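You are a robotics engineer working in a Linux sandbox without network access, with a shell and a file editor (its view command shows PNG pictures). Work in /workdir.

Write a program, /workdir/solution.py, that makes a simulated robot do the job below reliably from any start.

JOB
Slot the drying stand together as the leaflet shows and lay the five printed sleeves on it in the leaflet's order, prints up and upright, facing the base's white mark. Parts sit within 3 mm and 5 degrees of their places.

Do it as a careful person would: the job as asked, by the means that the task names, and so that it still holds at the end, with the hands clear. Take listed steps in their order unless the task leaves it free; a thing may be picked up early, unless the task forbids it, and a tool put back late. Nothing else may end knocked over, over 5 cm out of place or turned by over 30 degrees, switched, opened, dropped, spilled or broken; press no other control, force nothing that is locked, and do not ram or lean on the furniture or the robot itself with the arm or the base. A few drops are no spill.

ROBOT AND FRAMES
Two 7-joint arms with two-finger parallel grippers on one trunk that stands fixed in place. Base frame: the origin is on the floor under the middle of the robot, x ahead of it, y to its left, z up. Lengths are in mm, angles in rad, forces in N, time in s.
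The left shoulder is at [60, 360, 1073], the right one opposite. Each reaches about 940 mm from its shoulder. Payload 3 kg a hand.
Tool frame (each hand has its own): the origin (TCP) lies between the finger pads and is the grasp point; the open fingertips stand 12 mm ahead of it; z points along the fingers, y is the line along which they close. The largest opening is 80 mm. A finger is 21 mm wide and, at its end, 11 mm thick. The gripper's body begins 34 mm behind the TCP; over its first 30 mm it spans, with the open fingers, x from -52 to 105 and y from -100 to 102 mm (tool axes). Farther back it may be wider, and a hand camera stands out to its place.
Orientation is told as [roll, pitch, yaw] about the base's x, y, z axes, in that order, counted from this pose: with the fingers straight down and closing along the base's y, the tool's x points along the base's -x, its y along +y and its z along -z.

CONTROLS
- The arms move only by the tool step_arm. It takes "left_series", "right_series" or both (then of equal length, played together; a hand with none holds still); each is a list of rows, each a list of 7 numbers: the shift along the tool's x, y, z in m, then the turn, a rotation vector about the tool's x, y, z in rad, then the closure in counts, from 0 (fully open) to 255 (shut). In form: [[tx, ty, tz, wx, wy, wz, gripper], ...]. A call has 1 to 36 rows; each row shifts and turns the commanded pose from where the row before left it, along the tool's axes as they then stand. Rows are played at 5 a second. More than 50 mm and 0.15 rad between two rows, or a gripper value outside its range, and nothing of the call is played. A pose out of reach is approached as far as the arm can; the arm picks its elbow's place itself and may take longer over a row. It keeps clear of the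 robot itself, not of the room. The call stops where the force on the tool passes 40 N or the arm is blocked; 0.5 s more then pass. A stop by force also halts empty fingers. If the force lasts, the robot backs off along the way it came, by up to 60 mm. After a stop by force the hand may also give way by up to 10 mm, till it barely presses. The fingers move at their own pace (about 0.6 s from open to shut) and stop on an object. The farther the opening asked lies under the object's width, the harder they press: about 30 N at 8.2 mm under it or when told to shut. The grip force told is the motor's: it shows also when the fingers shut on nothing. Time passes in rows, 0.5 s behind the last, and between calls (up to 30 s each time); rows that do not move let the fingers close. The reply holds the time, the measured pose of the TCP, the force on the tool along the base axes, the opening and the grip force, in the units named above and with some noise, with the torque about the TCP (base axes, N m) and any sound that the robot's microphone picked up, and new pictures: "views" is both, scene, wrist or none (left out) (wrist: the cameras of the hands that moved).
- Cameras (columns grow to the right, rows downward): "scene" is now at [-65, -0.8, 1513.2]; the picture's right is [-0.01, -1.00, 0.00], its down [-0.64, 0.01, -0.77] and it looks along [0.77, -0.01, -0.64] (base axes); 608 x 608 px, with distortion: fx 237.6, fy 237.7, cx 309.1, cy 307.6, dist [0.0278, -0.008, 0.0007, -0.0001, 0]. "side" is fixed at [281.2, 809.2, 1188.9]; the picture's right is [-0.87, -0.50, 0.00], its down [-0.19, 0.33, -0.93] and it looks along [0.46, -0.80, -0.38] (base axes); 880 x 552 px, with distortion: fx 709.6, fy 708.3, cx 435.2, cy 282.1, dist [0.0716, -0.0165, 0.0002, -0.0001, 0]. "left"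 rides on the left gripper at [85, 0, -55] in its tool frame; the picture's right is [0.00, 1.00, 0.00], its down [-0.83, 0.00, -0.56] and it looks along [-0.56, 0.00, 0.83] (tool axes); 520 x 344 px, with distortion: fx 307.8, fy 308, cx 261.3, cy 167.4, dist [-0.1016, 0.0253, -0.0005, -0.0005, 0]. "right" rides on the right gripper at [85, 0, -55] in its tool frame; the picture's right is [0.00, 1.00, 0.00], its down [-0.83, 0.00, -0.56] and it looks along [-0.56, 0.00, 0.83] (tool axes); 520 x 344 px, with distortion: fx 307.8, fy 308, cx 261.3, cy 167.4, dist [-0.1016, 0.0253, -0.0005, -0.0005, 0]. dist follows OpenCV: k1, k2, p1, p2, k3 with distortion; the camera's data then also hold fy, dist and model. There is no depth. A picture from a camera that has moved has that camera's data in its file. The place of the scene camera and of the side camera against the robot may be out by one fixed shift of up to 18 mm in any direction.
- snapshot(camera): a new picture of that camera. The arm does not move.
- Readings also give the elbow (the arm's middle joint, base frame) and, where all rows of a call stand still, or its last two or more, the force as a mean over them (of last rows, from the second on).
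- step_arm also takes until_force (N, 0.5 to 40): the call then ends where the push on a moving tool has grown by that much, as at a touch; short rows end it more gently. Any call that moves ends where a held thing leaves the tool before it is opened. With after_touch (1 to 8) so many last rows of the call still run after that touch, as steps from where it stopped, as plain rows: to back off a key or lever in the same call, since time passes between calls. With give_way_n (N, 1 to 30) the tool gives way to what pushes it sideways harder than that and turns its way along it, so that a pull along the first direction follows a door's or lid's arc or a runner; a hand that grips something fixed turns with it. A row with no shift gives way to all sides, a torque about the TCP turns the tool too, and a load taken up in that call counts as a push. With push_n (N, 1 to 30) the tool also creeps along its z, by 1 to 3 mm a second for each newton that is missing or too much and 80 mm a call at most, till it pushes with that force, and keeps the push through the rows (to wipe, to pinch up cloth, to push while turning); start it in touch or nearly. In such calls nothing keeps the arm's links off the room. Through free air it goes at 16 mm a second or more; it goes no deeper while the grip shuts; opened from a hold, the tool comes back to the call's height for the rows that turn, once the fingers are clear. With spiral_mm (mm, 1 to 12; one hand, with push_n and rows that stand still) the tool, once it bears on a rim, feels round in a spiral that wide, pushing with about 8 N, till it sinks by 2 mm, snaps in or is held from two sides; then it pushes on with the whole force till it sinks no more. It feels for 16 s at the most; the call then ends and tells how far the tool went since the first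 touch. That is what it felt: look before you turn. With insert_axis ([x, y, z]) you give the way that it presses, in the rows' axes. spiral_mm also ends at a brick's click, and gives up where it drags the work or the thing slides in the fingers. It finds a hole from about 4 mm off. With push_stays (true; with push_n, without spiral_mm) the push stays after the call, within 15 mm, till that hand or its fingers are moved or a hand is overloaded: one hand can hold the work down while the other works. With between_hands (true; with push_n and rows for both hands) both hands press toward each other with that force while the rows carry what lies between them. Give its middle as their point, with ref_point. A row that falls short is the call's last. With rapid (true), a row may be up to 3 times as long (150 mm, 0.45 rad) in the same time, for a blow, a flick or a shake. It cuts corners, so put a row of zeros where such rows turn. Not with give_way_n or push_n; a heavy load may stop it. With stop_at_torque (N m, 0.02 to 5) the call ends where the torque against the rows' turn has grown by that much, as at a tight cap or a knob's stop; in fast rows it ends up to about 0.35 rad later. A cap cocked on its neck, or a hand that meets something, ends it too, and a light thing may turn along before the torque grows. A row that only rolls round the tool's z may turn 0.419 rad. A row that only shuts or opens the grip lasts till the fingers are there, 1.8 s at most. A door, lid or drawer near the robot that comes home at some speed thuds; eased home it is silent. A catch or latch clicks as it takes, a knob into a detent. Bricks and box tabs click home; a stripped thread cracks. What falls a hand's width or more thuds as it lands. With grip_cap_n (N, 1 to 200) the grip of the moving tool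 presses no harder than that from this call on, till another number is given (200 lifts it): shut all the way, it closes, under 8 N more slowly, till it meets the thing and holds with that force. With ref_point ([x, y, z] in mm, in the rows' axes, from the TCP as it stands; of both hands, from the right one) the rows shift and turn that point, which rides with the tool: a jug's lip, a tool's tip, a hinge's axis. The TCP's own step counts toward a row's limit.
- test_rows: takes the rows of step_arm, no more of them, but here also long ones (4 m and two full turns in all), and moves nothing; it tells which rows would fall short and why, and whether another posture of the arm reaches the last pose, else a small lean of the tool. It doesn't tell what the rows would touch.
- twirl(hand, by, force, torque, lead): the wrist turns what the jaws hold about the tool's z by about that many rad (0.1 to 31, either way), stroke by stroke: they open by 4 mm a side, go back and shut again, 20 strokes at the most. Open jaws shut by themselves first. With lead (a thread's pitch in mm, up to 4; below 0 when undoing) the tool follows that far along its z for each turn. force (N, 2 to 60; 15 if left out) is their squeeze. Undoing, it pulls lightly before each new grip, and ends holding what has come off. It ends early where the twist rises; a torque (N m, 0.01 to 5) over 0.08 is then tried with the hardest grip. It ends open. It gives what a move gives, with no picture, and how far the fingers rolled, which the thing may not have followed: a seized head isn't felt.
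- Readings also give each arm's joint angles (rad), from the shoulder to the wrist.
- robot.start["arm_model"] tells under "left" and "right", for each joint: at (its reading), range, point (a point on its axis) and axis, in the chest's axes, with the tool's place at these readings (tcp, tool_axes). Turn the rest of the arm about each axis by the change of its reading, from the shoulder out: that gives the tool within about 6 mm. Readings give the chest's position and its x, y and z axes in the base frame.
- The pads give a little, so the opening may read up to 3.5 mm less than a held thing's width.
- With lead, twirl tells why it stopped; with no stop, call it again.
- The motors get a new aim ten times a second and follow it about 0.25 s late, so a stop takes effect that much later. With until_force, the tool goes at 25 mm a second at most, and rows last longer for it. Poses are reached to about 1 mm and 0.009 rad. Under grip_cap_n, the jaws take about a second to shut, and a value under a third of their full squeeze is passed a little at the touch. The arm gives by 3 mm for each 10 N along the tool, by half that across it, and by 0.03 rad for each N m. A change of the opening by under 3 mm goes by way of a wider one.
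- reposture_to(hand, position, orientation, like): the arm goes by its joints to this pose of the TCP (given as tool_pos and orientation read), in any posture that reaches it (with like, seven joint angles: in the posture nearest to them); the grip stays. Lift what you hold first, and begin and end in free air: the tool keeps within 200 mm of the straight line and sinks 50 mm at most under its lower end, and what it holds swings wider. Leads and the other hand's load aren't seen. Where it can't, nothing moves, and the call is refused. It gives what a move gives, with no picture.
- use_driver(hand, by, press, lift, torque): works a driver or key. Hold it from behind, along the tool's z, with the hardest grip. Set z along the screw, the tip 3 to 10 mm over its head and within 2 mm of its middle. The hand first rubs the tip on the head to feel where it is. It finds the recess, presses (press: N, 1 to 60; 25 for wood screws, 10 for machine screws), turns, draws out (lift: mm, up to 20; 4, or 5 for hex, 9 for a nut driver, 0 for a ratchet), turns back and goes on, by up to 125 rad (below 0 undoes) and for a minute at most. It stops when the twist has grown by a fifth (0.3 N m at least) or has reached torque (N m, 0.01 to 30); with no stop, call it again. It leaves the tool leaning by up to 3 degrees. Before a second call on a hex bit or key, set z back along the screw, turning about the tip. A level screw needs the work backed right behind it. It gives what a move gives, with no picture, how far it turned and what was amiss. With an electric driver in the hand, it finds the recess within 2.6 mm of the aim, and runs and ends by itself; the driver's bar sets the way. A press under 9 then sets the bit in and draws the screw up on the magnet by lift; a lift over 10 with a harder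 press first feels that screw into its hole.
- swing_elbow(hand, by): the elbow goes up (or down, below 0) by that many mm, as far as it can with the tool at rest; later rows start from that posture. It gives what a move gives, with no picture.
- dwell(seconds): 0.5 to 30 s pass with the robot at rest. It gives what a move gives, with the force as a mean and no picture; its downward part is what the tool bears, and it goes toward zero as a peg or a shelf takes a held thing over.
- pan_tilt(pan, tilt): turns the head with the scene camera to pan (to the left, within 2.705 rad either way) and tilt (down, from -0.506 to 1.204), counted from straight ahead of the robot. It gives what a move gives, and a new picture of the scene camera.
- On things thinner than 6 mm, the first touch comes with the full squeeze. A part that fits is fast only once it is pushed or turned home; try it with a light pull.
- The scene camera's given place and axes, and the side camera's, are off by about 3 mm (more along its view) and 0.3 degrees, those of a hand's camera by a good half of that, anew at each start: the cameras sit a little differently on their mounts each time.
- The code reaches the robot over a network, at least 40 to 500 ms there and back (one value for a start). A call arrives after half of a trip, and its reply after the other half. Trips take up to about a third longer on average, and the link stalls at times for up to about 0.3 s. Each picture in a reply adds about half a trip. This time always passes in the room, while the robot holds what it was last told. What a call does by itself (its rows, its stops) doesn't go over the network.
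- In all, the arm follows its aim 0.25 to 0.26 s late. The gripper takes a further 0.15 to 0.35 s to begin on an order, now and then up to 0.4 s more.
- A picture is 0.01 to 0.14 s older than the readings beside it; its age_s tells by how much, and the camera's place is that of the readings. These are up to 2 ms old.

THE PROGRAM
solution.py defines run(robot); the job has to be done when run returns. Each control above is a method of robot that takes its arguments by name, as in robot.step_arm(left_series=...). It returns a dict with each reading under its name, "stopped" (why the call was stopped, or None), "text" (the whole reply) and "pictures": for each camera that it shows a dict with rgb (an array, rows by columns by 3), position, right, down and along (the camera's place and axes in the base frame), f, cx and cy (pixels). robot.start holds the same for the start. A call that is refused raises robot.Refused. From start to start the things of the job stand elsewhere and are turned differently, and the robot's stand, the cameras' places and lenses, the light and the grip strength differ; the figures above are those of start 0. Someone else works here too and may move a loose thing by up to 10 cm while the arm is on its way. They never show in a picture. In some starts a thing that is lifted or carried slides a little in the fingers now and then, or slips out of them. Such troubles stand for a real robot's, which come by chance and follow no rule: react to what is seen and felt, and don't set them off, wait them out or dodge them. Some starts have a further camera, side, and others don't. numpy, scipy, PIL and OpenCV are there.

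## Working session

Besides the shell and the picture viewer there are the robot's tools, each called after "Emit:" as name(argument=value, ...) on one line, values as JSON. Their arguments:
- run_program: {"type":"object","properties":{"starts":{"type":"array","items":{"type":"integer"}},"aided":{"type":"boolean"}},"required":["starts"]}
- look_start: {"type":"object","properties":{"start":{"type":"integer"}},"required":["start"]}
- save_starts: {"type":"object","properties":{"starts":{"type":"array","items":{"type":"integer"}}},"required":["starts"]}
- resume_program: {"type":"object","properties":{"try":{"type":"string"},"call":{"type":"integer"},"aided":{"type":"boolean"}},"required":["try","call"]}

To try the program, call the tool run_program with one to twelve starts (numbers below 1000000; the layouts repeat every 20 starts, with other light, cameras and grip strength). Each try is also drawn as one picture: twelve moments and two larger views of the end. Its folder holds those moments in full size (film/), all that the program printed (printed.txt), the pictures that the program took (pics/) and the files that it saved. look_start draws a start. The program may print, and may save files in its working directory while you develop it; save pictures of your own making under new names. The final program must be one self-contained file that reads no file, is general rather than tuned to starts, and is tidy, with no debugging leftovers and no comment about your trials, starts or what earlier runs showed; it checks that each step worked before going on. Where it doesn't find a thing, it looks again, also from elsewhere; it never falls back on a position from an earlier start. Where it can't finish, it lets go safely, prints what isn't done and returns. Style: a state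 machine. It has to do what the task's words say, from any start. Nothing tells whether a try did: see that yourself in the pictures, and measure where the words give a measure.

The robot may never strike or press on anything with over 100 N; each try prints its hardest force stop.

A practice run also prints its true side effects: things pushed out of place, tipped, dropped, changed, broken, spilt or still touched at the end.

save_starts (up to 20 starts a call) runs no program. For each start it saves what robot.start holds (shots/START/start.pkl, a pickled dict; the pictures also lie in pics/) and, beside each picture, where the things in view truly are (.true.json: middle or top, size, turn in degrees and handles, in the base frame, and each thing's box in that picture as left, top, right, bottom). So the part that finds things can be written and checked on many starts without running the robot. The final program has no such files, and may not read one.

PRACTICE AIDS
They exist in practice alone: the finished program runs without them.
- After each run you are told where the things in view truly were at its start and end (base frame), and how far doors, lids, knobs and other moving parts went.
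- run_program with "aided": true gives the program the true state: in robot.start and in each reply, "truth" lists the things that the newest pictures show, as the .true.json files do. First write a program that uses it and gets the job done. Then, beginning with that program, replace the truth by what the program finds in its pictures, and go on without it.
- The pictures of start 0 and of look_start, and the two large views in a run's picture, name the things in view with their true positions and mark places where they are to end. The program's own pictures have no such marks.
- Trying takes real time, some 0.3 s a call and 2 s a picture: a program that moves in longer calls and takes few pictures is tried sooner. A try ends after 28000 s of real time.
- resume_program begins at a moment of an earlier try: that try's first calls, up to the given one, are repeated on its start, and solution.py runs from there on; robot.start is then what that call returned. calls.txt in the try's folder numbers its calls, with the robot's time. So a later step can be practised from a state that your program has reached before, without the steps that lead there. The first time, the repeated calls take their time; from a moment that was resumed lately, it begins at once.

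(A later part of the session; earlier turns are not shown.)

View /workdir/runs/032_start180/film.png

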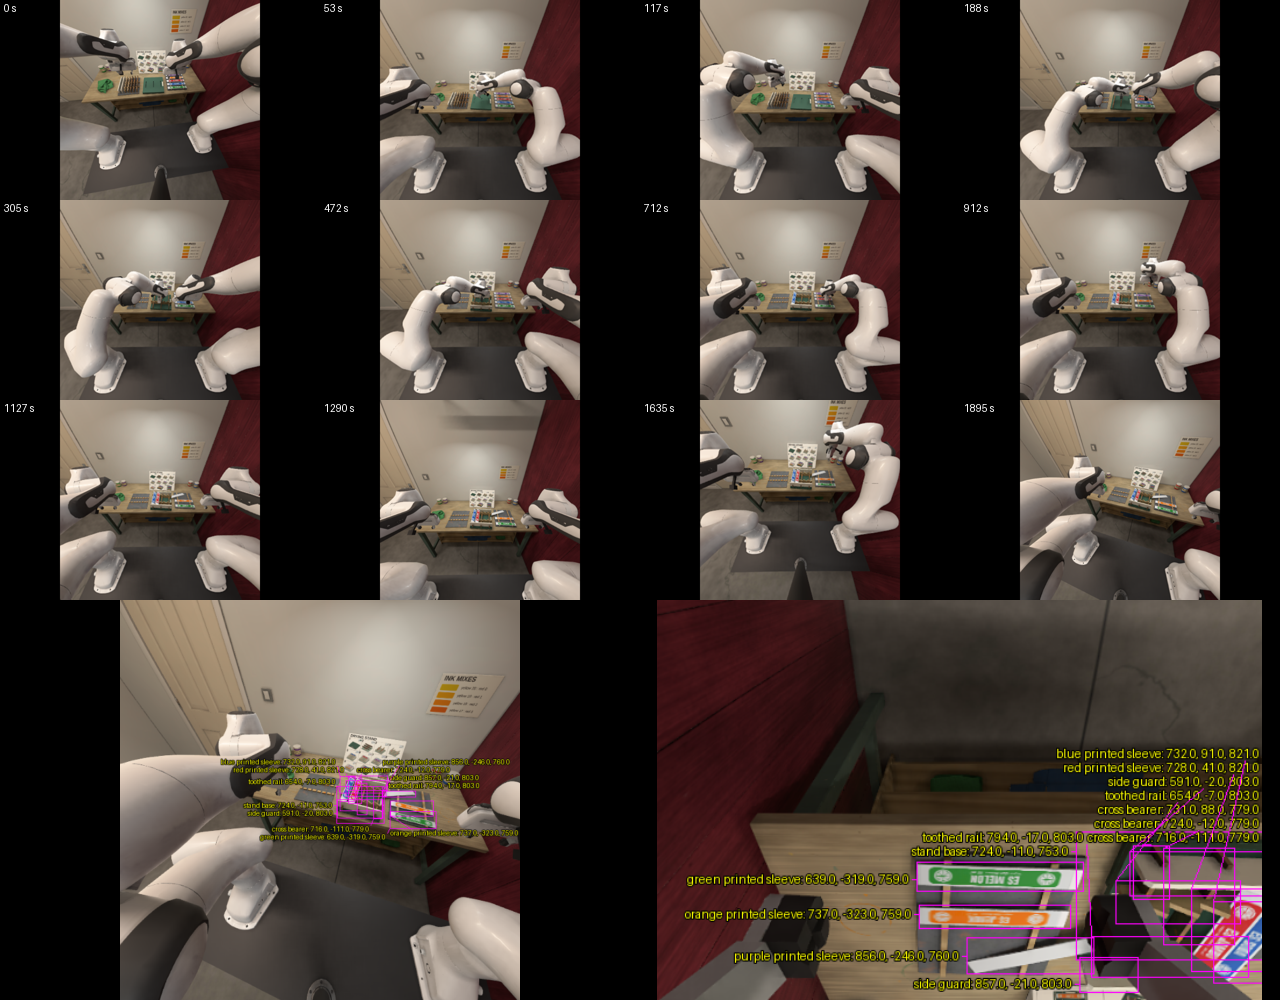

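```bash
cd /workdir && sed -n 520,1130p solution.py
```

```text
        pixels = self.view.project(points)
        along = self.view.project(points + tangents) - pixels
        layers = np.round(np.arctan2(along[..., 1], along[..., 0]) * 12 / np.pi).astype(int) % 12
        cells = np.clip(np.round(pixels).astype(int), 0, self.view.size - 1)
        distances = self.distances[layers, cells[..., 1], cells[..., 0]]
        return np.exp(-(distances / tolerance) ** 2) * self.view.shows(pixels)

    def on_line(self, ends):
        """Which strokes lie on a line in space."""
        return np.abs(self.rays @ unit(np.cross(*(ends - self.eye)))).max(axis=1) < 0.006


def straight_edges(sketches, wanted, count):
    """Edges in space, as pairs of ends, that the strokes of several pictures agree on; wanted tells where to look."""
    firsts, ends, sources = np.cumsum([0] + [len(sketch.rays) for sketch in sketches]), [], []
    for (i, one), (j, other) in itertools.permutations(enumerate(sketches), 2):
        planes = np.cross(other.rays[:, 0], other.rays[:, 1])
        depths = (planes @ (other.eye - one.eye))[:, None, None] / (np.einsum("pk,sek->pse", planes, one.rays) + 1e-12)
        ends.append((one.eye + depths[..., None] * one.rays).reshape(-1, 2, 3))
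        sources.append(np.indices(depths.shape[:2]).reshape(2, -1).T + firsts[[j, i]])
    ends, sources = np.concatenate(ends), np.concatenate(sources)
    kept = wanted(ends).all(axis=1)
    ends, sources = ends[kept], sources[kept]
    runs, points = ends[:, 1] - ends[:, 0], np.linspace(ends[:, 0], ends[:, 1], 12, axis=1)
    shares = np.sort([sketch.support(points, unit(runs)[:, None], 1.8).mean(axis=1) for sketch in sketches], axis=0)
    merits = shares[-3:].prod(axis=0) * (1 + shares[0]) * np.sqrt(np.minimum(np.linalg.norm(runs, axis=1), 120))
    edges = []
    while len(edges) < count and merits.max(initial=0) > 0:
        edges.append(ends[merits.argmax()])
        merits[np.concatenate([sketch.on_line(edges[-1]) for sketch in sketches])[sources].any(axis=1)] = 0
    return edges


def edge_frame(start, end):
    along = unit(end - start)
    across = unit(np.cross(UP + [1e-3, 0, 0], along))
    return pose(np.column_stack([along, across, np.cross(along, across)]), (start + end) / 2)


def poses_on_edge(shape, edge):
    """The poses that lay any long edge of a shape on an edge in space, rolled and slid in every way."""
    seen, places = np.linalg.norm(edge[1] - edge[0]), []
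    for index in np.unique(shape.edge):
        start, end = shape.points[shape.edge == index][[0, -1]]
        length = np.linalg.norm(end - start)
        if length > max(30, seen - 20):
            slides = (max(length - seen, 0) / 2 + 7) // 5
            places += [shift(5 * k) @ inverse(edge_frame(start, end)) for k in np.arange(-slides, slides + 1)]
    rolls = np.radians(range(0, 360, 8))
    turns = [edge_frame(*ends) @ turn("x", roll) for ends in (edge, edge[::-1]) for roll in rolls]
    return (np.array(turns)[:, None] @ np.reshape(places, (-1, 4, 4))).reshape(-1, 4, 4)


def stroke_scores(sketches, shape, poses):
    """How well the strokes bear out a shape at each of many poses."""
    lengthwise = np.abs(shape.tangents[:, 0]) > 0.99
    index = np.concatenate([some[::max(len(some) // 36, 1)] for some in map(np.flatnonzero, (lengthwise, ~lengthwise))])
    turned = np.swapaxes(poses[:, :3, :3], 1, 2)
    points, tangents = shape.points[index] @ turned + poses[:, None, :3, 3], shape.tangents[index] @ turned
    levels = np.einsum("pkj,pj->pk", shape.normals[index], shape.points[index])
    met = total = 0
    for sketch in sketches:
        eyes = np.einsum("nij,nj->ni", turned, sketch.eye - poses[:, :3, 3])
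        facing = (np.einsum("pkj,nj->npk", shape.normals[index], eyes) > levels).any(axis=2)
        met, total = met + np.sum(facing * sketch.support(points, tangents, 3.0), axis=1), total + facing.sum(axis=1)
    return met / (total + 20)

# ---------------------------------------------------------------------------- arms

FINGERS_DOWN = turn("y", np.pi)
CAMERA = shift(85, 0, -55) @ turn("y", -0.598) @ turn("z", np.pi / 2)
UPPER_ARM, FOREARM, WRIST_OFFSET, HAND_LENGTH = 326.6, 392.7, 88.0, 207.0
STRETCH = 708.0
HAND_BALLS = np.array([(0, -32, -12, 28), (0, 32, -12, 28), (0, -68, -69, 48), (0, 0, -69, 48), (0, 68, -69, 48),
                       (88, 0, -65, 32), (60, 0, -100, 32), (-40, 0, -57, 28),
                       (0, 0, -135, 55), (0, 0, -200, 58), (0, 0, -265, 55)], float)


class Setback(Exception):
    """A step has not worked."""


def raised(place, by):
    return shift(z=by) @ place


def vantage(target, azimuth, elevation, distance):
    """The tool pose whose camera looks at a point from that way and that far."""
    camera = shift(*target) @ turn("z", azimuth) @ turn("y", np.pi / 2 + elevation) @ turn("z", np.pi / 2)
    return camera @ shift(z=-distance) @ inverse(CAMERA)


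def ball_gap(first, second):
    spans = np.linalg.norm(first[:, None, :3] - second[None, :, :3], axis=2)
    return (spans - first[:, None, 3] - second[None, :, 3]).min()


class Linkage:
    """An arm's joints."""

    def __init__(self, model, chest):
        self.joints = list(zip(model["at"], np.array(model["point"]) + chest, np.array(model["axis"])))
        self.tool = pose(np.transpose(model["tool_axes"]), np.add(model["tcp"], chest))
        self.limits = np.transpose(model["range"])

    def chain(self, angles):
        """The tool's pose at these joint angles, and each joint's axis and place."""
        link, axes, points = np.eye(4), [], []
        for angle, (at, point, axis) in zip(angles, self.joints):
            axes.append(link[:3, :3] @ axis)
            points.append(apply(link, point))
            link = link @ shift(*point) @ from_twist(np.r_[0, 0, 0, (angle - at) * axis]) @ shift(*-point)
        return link @ self.tool, np.array(axes), np.array(points)

    def follow(self, angles, goal, free=np.ones(7), rounds=3):
        """The angles at a nearby pose, and the elbow's place.  The arm turns its free joints as little as it can."""
        for _ in range(rounds):
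            tool, axes, points = self.chain(angles)
            rates = np.vstack([np.cross(axes, tool[:3, 3] - points).T, axes.T]) * free
            step = np.linalg.pinv(rates) @ np.r_[goal[:3, 3] - tool[:3, 3], to_twist(goal @ inverse(tool))[3:]]
            angles = angles + step / max(np.abs(step).max() / 0.4, 1)
        return angles, points[3]

    def margin(self, angles, goal):
        """How far the joints are from their limits; below zero also if they do not bring the tool to the goal."""
        arrives = np.dot(apart(self.chain(angles)[0], goal), [1, 100]) < 2
        return np.min([angles - self.limits[0], self.limits[1] - angles]) if arrives else -1.0


class Hand:
    """One arm with its gripper and camera.  Both hands share one dict of the newest readings."""

    def __init__(self, robot, name, readings):
        self.robot, self.name, self.readings = robot, name, readings
        self.linkage = Linkage(readings["arm_model"][name], readings["chest position"])
        self.side = 1 if name == "left" else -1
        self.shoulder = np.array(readings["chest position"]) + [60, 360 * self.side, 0]
        self.mount, self.aim, self.width = Mount(), self.tool, self.opening
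        self.home = shift(320, 380 * self.side, 1080) @ FINGERS_DOWN
        self.load = self.hold = None
        self.span = 0.0

    @property
    def tool(self):
        lean = Rotation.from_euler("xyz", self.readings[self.name + "_orientation"]).as_matrix()
        return pose(lean, self.readings[self.name + "_tool_pos"]) @ FINGERS_DOWN

    @property
    def opening(self):
        return self.readings[self.name + "_opening"]

    @property
    def angles(self):
        return np.array(self.readings[self.name + "_joint angles"])

    @property
    def holding(self):
        return self.load is not None and self.width + 2.5 < self.opening < self.span + 3.5

    def bearing(self, point):
        return np.arctan2(point[1] - self.shoulder[1], point[0] - self.shoulder[0])

    def wrist(self, tool):
        flange = apply(tool, [0, 0, -HAND_LENGTH])
        back = self.shoulder - flange
        return flange + WRIST_OFFSET * unit(back - (back @ tool[:3, 2]) * tool[:3, 2])

    def attitude(self, tool):
        """The tool's heading, counted the way that the last joint can turn, and its lean."""
        rotation = Rotation.from_matrix((tool @ FINGERS_DOWN)[:3, :3])
        spin = 2 * np.arctan2(*rotation.as_quat()[2:])
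        middle = self.bearing(self.wrist(tool)) - self.side * np.pi / 4
        return middle + wrap(spin - middle), (Rotation.from_euler("z", -spin) * rotation).as_rotvec()

    def slack(self, tool):
        """How far within its reach the arm is at a pose, in mm."""
        wrist = self.wrist(tool)
        span = np.linalg.norm(wrist - self.shoulder)
        spin = self.attitude(tool)[0] - self.bearing(wrist) + self.side * np.pi / 4
        return min(STRETCH - span, span - 222, wrist[0] - 150, 200 * (2.7 - abs(spin)))

    def elbow(self, wrist):
        """The highest place of the elbow."""
        span = min(np.linalg.norm(wrist - self.shoulder), UPPER_ARM + FOREARM - 1)
        way = unit(wrist - self.shoulder)
        along = (span ** 2 + UPPER_ARM ** 2 - FOREARM ** 2) / (2 * span)
        return self.shoulder + along * way + np.sqrt(max(UPPER_ARM ** 2 - along ** 2, 0)) * unit(UP - way[2] * way)

    def posture(self, tool, twist=0.0):
        """The joint angles and the elbow's place at a pose, for a twist of the upper arm; with none it is highest."""
        bearing, spin = self.side * self.bearing(self.wrist(tool)), self.side * self.attitude(tool)[0]
        guess = np.array([-bearing - twist, 0.3, twist, 2.0, 0.0, 1.3, spin - bearing])
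        return self.linkage.follow(guess, tool, np.array([1, 1, 0, 1, 1, 1, 1]), rounds=10)

    def reaches(self, tool):
        """Whether the arm can take a pose with its elbow up."""
        return self.slack(tool) > 0 and self.linkage.margin(self.posture(tool)[0], tool) > 0.08

    def balls(self, tool):
        """Balls that wrap the hand and the forearm at a pose."""
        wrist = self.wrist(tool)
        forearm = np.c_[np.linspace(wrist, self.elbow(wrist), 5), np.full(5, 72)]
        return np.vstack([np.c_[apply(tool, HAND_BALLS[:, :3]), HAND_BALLS[:, 3]], forearm])

    def path(self, stations, stride=40.0, swing=0.13):
        """Poses that lead from the last order through the stations."""
        poses = [self.aim]
        for goal in stations:
            start = poses[-1]
            first, last = (np.r_[tool[:3, 3], np.hstack(self.attitude(tool))] for tool in (start, goal))
            change = last - first
            count = max(np.linalg.norm(change[:3]) / stride, (abs(change[3]) + np.linalg.norm(change[4:])) / swing, 1)
            for point in np.linspace(first, last, int(np.ceil(count)) + 1)[1:]:
                poses.append(shift(*point[:3]) @ turn("z", point[3]) @ from_twist(np.r_[0, 0, 0, point[4:]])
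                             @ FINGERS_DOWN)
        return poses

    def rows(self, poses):
        closure = int(np.clip(round((80 - self.width) * 255 / 80), 0, 255))
        steps = [to_twist(inverse(a) @ b) / [1000, 1000, 1000, 1, 1, 1] for a, b in zip(poses, poses[1:])]
        return [[*map(float, step), closure] for step in steps]

    def can_follow(self, stations):
        rows = self.rows(self.path(stations, 300.0, 0.8))
        return "every row is in reach" in self.robot.test_rows(**{self.name + "_series": rows[:36]})["text"]

    def play(self, poses, views="none", **options):
        """Runs through the poses and tells why the arm stopped short, if it did."""
        rows = self.rows(poses)
        for first in range(0, len(rows), 36):
            reply = self.robot.step_arm(**{self.name + "_series": rows[first:first + 36]}, views=views, **options)
            self.readings.update(reply)
            if reply["stopped"]:
                break
        # The arm's own idea of its aim drifts over long moves; after short ones the readings count for less.
        trust = 1.0 if reply["stopped"] or "push_n" in options else min(apart(poses[0], poses[-1])[0] / 60, 1.0)
        self.aim = poses[-1]
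        self.trust_readings(trust)
        if self.load is not None:
            self.load.pose = self.tool @ self.hold
        return reply["stopped"]

    def trust_readings(self, share):
        self.aim = self.aim @ from_twist(share * to_twist(inverse(self.aim) @ self.tool))

    def move(self, *stations, stride=40.0):
        stopped = self.play(self.path(stations, stride))
        if not stopped and 12 < apart(self.tool, stations[-1])[0] < 70:
            # An arm that is nearly stretched falls behind its rows.
            stopped = self.play(self.path(stations[-1:], 8))
        if self.load is not None and not self.holding:
            raise Setback(f"the {self.load.name} has left the fingers")
        if stopped or apart(self.tool, stations[-1])[0] > 12:
            raise Setback(f"the {self.name} arm has not arrived: {stopped}")

    def elbow_room(self, tool, angles, elbow):
        """How much farther the elbow may stray: outward, where the room is unknown, or aside from its highest place."""
        wrist = self.wrist(tool)
        if abs(angles[2]) > 1.5 or self.linkage.margin(angles, tool) < 0.05:
            return -1000.0
        outward = max(395, self.side * wrist[1]) - self.side * elbow[1]
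        return min(outward, 130 - np.linalg.norm(elbow - self.elbow(wrist)))

    def better_posture(self, tool, angles, elbow):
        """Joint angles that are worth changing to at a pose, or None."""
        room = self.elbow_room(tool, angles, elbow)
        if room >= 0:
            return None
        postures = [self.posture(tool, twist) for twist in (0, -0.15, 0.15, -0.3, 0.3)]
        best = max(postures, key=lambda posture: min(self.elbow_room(tool, *posture), 40))
        return best[0] if self.elbow_room(tool, *best) > room + 25 else None

    def fly(self, stations):
        """A long move through free air.  The elbow drifts as the hand turns, and is put back before it strays."""
        poses, angles, leg = self.path(stations, 40.0, 0.12), self.angles, []
        for last, tool in zip(poses, poses[1:]):
            angles, elbow = self.linkage.follow(angles, tool)
            leg.append(tool)
            vertical = abs(unit(tool[:3, 3] - last[:3, 3])[2]) >= 0.95
            strays = not vertical and self.better_posture(tool, angles, elbow) is not None
            if strays or len(leg) == 15 or tool is poses[-1]:
                self.move(*leg, stride=45)
                if strays:
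                    self.right_elbow()
                angles, leg = self.angles, []

    def right_elbow(self):
        """Takes a better posture where the hand is, if there is one."""
        elbow = np.array(self.readings[self.name + "_elbow"])
        with contextlib.suppress(self.robot.Refused):
< truncated lines 292-308 >
...adings(0.6)

    def feel(self, goal, force, stride=3.0):
        """Creeps toward a pose till it is there or meets something; tells whether it met something."""
        return bool(self.play(self.path([goal], stride, 0.03), until_force=force))

    def jaws(self, width):
        self.width = width
        self.play([self.aim] * 4)

    def close_in(self, body, grip):
        """Brings the open fingers down on both sides of a body; tells whether they get there."""
        tool = body.pose @ grip.tool
        if self.feel(tool @ shift(z=-grip.overlap - 4), 5, stride=5):
            return False
        self.settle(tool @ shift(z=-grip.overlap - 4), within=1.0)
        if self.feel(tool, 5) and apply(inverse(self.tool), tool[:3, 3])[2] > grip.overlap - 2:
            return False
        aside = apply(inverse(self.tool), tool[:3, 3])[1]
        if abs(aside) > 1.2:
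            self.trust_readings(1.0)
            self.move(self.aim @ shift(y=aside))
        return True

    def grasp(self, body, grip):
        """Shuts the fingers on a body, which centres it between them."""
        self.jaws(max(grip.span - (5.0 if body.shape is SLEEVE else 9.0), 0))
        x, _, z = apply(inverse(self.tool) @ body.pose, grip.held[:3, 3])
        self.load, self.hold, self.span = body, shift(x, 0, z) @ inverse(grip.held), grip.span
        body.pose = self.tool @ self.hold

    def release(self, width):
        self.load = None
        self.jaws(width)

    def let_go(self):
        """Opens the fingers a little and draws them back from whatever they are at."""
        self.release(min(max(self.width, self.opening + 6), 80))
        if apart(self.tool, self.home)[0] > 20:
            self.play(self.path([self.aim @ shift(z=-35)], 10))

    def look(self, other):
        self.play([self.aim] * 2, views="wrist")
        blockers = gripper(self.tool, self.opening)[:2] + gripper(other.tool, other.opening)
        return View(self.readings["pictures"][self.name], self.mount, blockers)


# ---------------------------------------------------------------------------- finding things

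SLATS = {"bearer": BEARER, "rail": RAIL, "guard": GUARD}
HUES = {"red": 357, "orange": 28, "green": 128, "blue": 215, "purple": 282}
BENCH_MIDDLE = shift(600, 0, 767)
RACK_LEVEL, BOARD_LEVEL, TRAVEL_LEVEL = -19.2, -9.0, 160.0
ALL_ROUND = np.radians(np.arange(-180, 180, 1.5))

# How far a body may be off along and about its own axes when it is fitted.
SLIDING = np.array([10, 10, 0.3, 0, 0, 0.1])
RESTING = np.array([5, 5, 2, 0.05, 0.02, 0.05])
FALLEN = np.array([8, 8, 8, 0.3, 0.08, 0.08])

# Ways to look over the bench: the head's pan and tilt.
HEAD_LOOKS = ((0.0, 0.75), (0.3, 0.8), (-0.3, 0.8), (0.0, 0.55), (0.0, 1.0))
# Ways for a hand to look at a point: azimuth from the arm's own bearing, elevation in degrees, distance.
CALIBRATION_LOOKS = ((0.55, 73, 330), (0.55, 42, 260), (-0.25, 56, 210), (-1.0, 78, 300), (-1.0, 45, 280),
                     (1.25, 70, 230))
SEARCH_LOOKS = ((0.0, 62, 330), (-0.9, 62, 340), (0.9, 62, 340), (0.0, 80, 380), (0.0, 45, 330), (-0.5, 45, 360),
                (0.5, 45, 360), (-1.4, 75, 330), (1.4, 75, 330))


def ink_names(colours):
    """For colours relative to white: the number of the nearest ink in HUES, and how strong the colour is."""
    hue, saturation, _ = np.moveaxis(cv2.cvtColor(np.float32(colours).reshape(-1, 1, 3), cv2.COLOR_RGB2HSV), 2, 0)
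    miss = np.abs(wrap(np.radians(hue - list(HUES.values()))))
    return miss.argmin(axis=1).reshape(colours.shape[:-1]), saturation.reshape(colours.shape[:-1])


def colours_on(views, body, points, others=()):
    points = apply(body.pose, points)
    seen = [sample(view.rgb, view.project(points))[view.clear(points, others)] for view in views]
    return np.vstack(seen) + 1


def ink_of(views, body, others=()):
    """The colour of a sleeve's print, or None if there is none to be seen."""
    rim = colours_on(views, body, [(x, y, 3) for x in (-116, -105, -98, 114, 119) for y in (-14, 0, 14)], others)
    field = colours_on(views, body, [(x, y, 3) for x in range(-85, 101, 5) for y in (-15, 15)], others)
    if len(rim) < 3 or len(field) < 10:
        return None
    inks, strength = ink_names(field / np.median(rim, axis=0))
    votes = np.bincount(inks[strength > 0.25], minlength=len(HUES))
    return list(HUES)[votes.argmax()] if votes.max() > 0.5 * len(field) else None


def other_ink(views, part, others):
    """Whether a part is a sleeve that shows another colour than the one it is taken for."""
    return part.shape is SLEEVE and ink_of(views, part, others) not in (None, part.name)


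def plainness(view, base):
    """The share of the base's top that shows one and the same colour."""
    top = colours_on([view], base, [(x, y, 0) for x in range(-120, 121, 20) for y in (-75, -50, -25, 25, 50, 75)])
    return np.mean(np.abs(top / np.median(top, axis=0) - 1).max(axis=1) < 0.3) if len(top) else 0.0


def marked(views, base):
    """Whether the white mark is at the end of the base where it is taken to be."""
    front, back = (colours_on(views, base, [(x, y, 0) for x in range(-30, 31, 10)]) for y in (MARK[1], -MARK[1]))
    return min(len(front), len(back)) > 0 and np.median(front) > 1.3 * np.median(back)


def order_on(view, leaflet):
    """The sleeves from back to front as the leaflet's view from above shows them, or None."""
    across, down = np.meshgrid(np.arange(-75, 76), np.arange(70, -56, -1))
    points = apply(leaflet.pose, np.dstack([across + PANEL[0], down + PANEL[1], 0 * down]))
    page = sample(view.rgb, view.project(points))
    inks, strength = ink_names((page + 1) / np.percentile(page + 1, 85, axis=(0, 1)))
    inked = (strength > 0.15) & (page.max(axis=2) > 0.3 * page.max())
    bars = np.array([cv2.blur(np.float32(inked & (inks == k)), (45, 5)) for k in range(len(HUES))])
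    stack = np.array([bars[:, 13 * row:len(page) - 13 * (4 - row)] for row in range(5)])
    weakest = stack.max(axis=1).min(axis=0)
    row, column = np.unravel_index(weakest.argmax(), weakest.shape)
    order = [list(HUES)[k] for k in stack[:, :, row, column].argmax(axis=1)]
    return order if weakest.max() > 0.4 and len(set(order)) == len(HUES) else None


def best_fit(views, body, starts, play, others=(), reaches=(4, 3, 2, 2)):
    """The body as fitted from the best of these poses, and how well the pictures bear it out."""
    finds, shares = [body.at(start) for start in starts], []
    for find in finds:
        fit(views, {find: play}, others, reaches=reaches)
        share, points = agreement(views, find, others)
        shares.append(share * points / (points + 10))
    return (finds[np.argmax(shares)], max(shares)) if finds else (body, 0.0)


def either_way(part):
    """A part's pose and, where its ends differ, the poses turned end for end that look much the same."""
    pivots = {RAIL: [0], SLEEVE: [0, PRINT_MIDDLE]}.get(part.shape, [])
    return [part.pose] + [part.pose @ shift(2 * x) @ HALF_TURN for x in pivots]


def locate(views, body, frame, reach, angles, cell, play, others=(), count=4):
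    starts = [place for _, place in search(views, body, frame, reach, angles, cell, count)]
    return best_fit(views, body, starts, play, others)


def gone(views, body, others):
    """Whether the views would show a body and don't."""
    share, points = agreement(views, body, others)
    return points > 60 and share < 0.5


class Bench:
    """The two hands and what is known about the things in front of them."""

    def __init__(self, robot):
        self.robot, readings = robot, dict(robot.start)
        self.hands = [Hand(robot, name, readings) for name in ("left", "right")]
        self.base, self.leaflet = Body("base", BASE, BENCH_MIDDLE), None
        self.loose, self.fixed = [], []
        self.lost = []        # parts whose poses are not known any more, each with a spot where it may be
        self.bumps = []       # where the fingertips have met something unknown
        self.shoves = []      # from where and which way parts have been shoved
        self.head = Mount()
        self.setbacks = 0     # since the last part went into its place; they vary the next attempt

    @property
    def things(self):
        return [self.base] + self.fixed + self.loose + [self.leaflet] * (self.leaflet is not None)

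    @property
    def table(self):
        return self.base.pose[2, 3] - BASE_HEIGHT

    def besides(self, body):
        return [thing for thing in self.things if thing is not body]

    def other(self, hand):
        return self.hands[1 - self.hands.index(hand)]

    def nearest_first(self, point):
        return sorted(self.hands, key=lambda hand: np.linalg.norm(hand.shoulder - point))

    def level(self, point, above_base):
        return shift(point[0], point[1], self.base.pose[2, 3] + above_base)

    def move_stand(self, place):
        change = place @ np.linalg.inv(self.base.pose)
        for body in [self.base] + self.fixed:
            body.pose = change @ body.pose

    # Getting about.

    def route(self, hand, goal):
        """Stations that lead over everything; a part is carried no higher than it has to be."""
        floor = self.base.pose[2, 3] + TRAVEL_LEVEL
        if hand.load is not None:
            tops = [thing.points[:, 2].max() for thing in self.besides(hand.load) if thing is not self.leaflet]
            hangs = [tool[2, 3] - body.points[:, 2].min() for tool in (hand.aim, goal)
                     for body in gripper(tool, hand.opening) + [hand.load.at(tool @ hand.hold)]]
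            floor = max(tops + [self.table + 64]) + max(hangs) + 28
        return [raised(tool, floor - tool[2, 3]) for tool in (hand.aim, goal) if tool[2, 3] < floor - 1] + [goal]

    def crowded(self, hand, stations):
        """Whether the other arm stands in the way."""
        other = self.other(hand)
        balls = other.balls(other.tool)
        return min(ball_gap(hand.balls(tool), balls) for tool in hand.path(stations, 40.0, 0.25)) < 20

    def roomy(self, hand, tool, subject):
        """Whether a pose is in reach and clear of the leaflet and the parked arm.

        The room beside the bench is unknown, so the hand also stays within the robot's width or near its subject.
        """
        balls, other = hand.balls(tool), self.other(hand)
        return (ball_gap(balls, other.balls(other.home)) > 10
                and np.max(hand.side * balls[:, 1] + balls[:, 3]) < max(500, hand.side * subject[1] + 260)
                and (self.leaflet is None or np.all(self.leaflet.distance(balls[:, :3]) > balls[:, 3] + 30))
                and hand.reaches(tool))

    def park(self, hand):
        if hand.load is None and apart(hand.tool, hand.home)[0] > 20:
            hand.fly(self.route(hand, hand.home))

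    def travel(self, hand, goal):
        """Goes to a pose with the other arm out of the way."""
        self.park(self.other(hand))
        hand.fly(self.route(hand, goal))

    # Looking.

    def look(self, hand):
        return hand.look(self.other(hand))

    def tour(self, hand, target, looks):
        """Yields a view of a point from each of these ways that the hand can take up."""
        hand.width = 80
        for azimuth, elevation, distance in looks:
            tool = vantage(target, hand.bearing(target) + hand.side * azimuth, np.radians(elevation), distance)
            if self.roomy(hand, tool, target):
                self.park(self.other(hand))
                if hand.can_follow(self.route(hand, tool)):
                    self.travel(hand, tool)
                    yield self.look(hand)

    def views_of(self, spot, count):
        looks = np.roll(SEARCH_LOOKS, -2 * max(self.setbacks - 1, 0), axis=0)
        tours = (self.tour(hand, spot, looks) for hand in self.nearest_first(spot))
        views = list(itertools.islice(itertools.chain.from_iterable(tours), count))
        if len(views) < 2:
            raise Setback("the hands cannot get a view of the place")
        return views

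    def overview(self, attempt=0):
        for hand in self.hands:
            self.park(hand)
        pan, tilt = HEAD_LOOKS[(self.setbacks + attempt) % len(HEAD_LOOKS)]
        return View(self.robot.pan_tilt(pan=pan, tilt=tilt)["pictures"]["scene"], self.head)

    def spot_base(self, view):
        """Finds the base in the head's picture.  Its height there tells how far the camera's told height is off."""
        starts = []
        for frame in (raised(BENCH_MIDDLE, by) for by in (-16, -8, 0, 8, 16)):
            finds = search([view], self.base.at(frame), frame, 500, ALL_ROUND, 4, 12)
            starts += [place for _, place in finds if plainness(view, self.base.at(place)) > 0.7][:2]
        base, _ = best_fit([view], self.base, starts, [20, 20, 20, 0, 0, 0.1])
        starts = [place for place in (base.pose, base.pose @ HALF_TURN) if marked([view], base.at(place))]
        base, share = best_fit([view], base, starts, [5, 5, 5, 0, 0, 0.03])
        if share < 0.72:
            return False
        height = base.pose[2, 3] - BENCH_MIDDLE[2, 3]
        self.head.bias = raised(self.head.bias, height)
        self.move_stand(raised(base.pose, -height))
        return True

    def spot_leaflet(self, view):
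        frame = self.level(self.base.pose[:3, 3] + [300, 0, 0], -BASE_HEIGHT)
        start = frame @ turn("z", -np.pi / 2) @ turn("x", LEAFLET_LEAN) @ shift(y=LEAFLET.high[1])
        leaflet, share = locate([view], Body("leaflet", LEAFLET, start), frame, 300, np.radians(np.arange(-40, 41, 2)),
                                4, [20, 2, 20, 0.005, 0.05, 0.03], count=10)
        if share > 0.6:
            self.leaflet = leaflet
        return share > 0.6

    def calibrate(self):
        """Finds the errors of the hands' cameras, and with them the base's exact pose, from views of the base."""
        views, rough = [], self.base.pose
        for hand in self.hands:
            offsets = []
            for view in self.tour(hand, rough[:3, 3], CALIBRATION_LOOKS):
                nominal = hand.tool @ CAMERA
                twist = Rotation.from_matrix(view.told[:3, :3] @ nominal[:3, :3].T).as_rotvec()
                offsets.append(np.r_[view.told[:3, 3] - nominal[:3, 3], twist])
                views.append(view)
            if len(offsets) < 3:
                return False
            hand.mount.bias, hand.mount.seat = from_twist(np.mean(offsets, axis=0)), np.eye(4)
        self.base.pose = search(views, self.base, rough, 130, np.radians(np.arange(-45, 45, 1.5)), 3, 1)[0][1]
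        fit(views, {self.base: [10, 10, 10, 0, 0, 0.1]}, mounts=[hand.mount for hand in self.hands],
            reaches=(10, 8, 6, 4, 3, 2, 2, 2))
        if min(agreement([view], self.base)[0] for view in views) < 0.6 or not marked(views, self.base):
            return False
        # The head saw everything off by as much as it saw the base, unless that has been moved meanwhile.
        error = rough[:3, 3] - self.base.pose[:3, 3]
        if np.linalg.norm(error) < 20:
```

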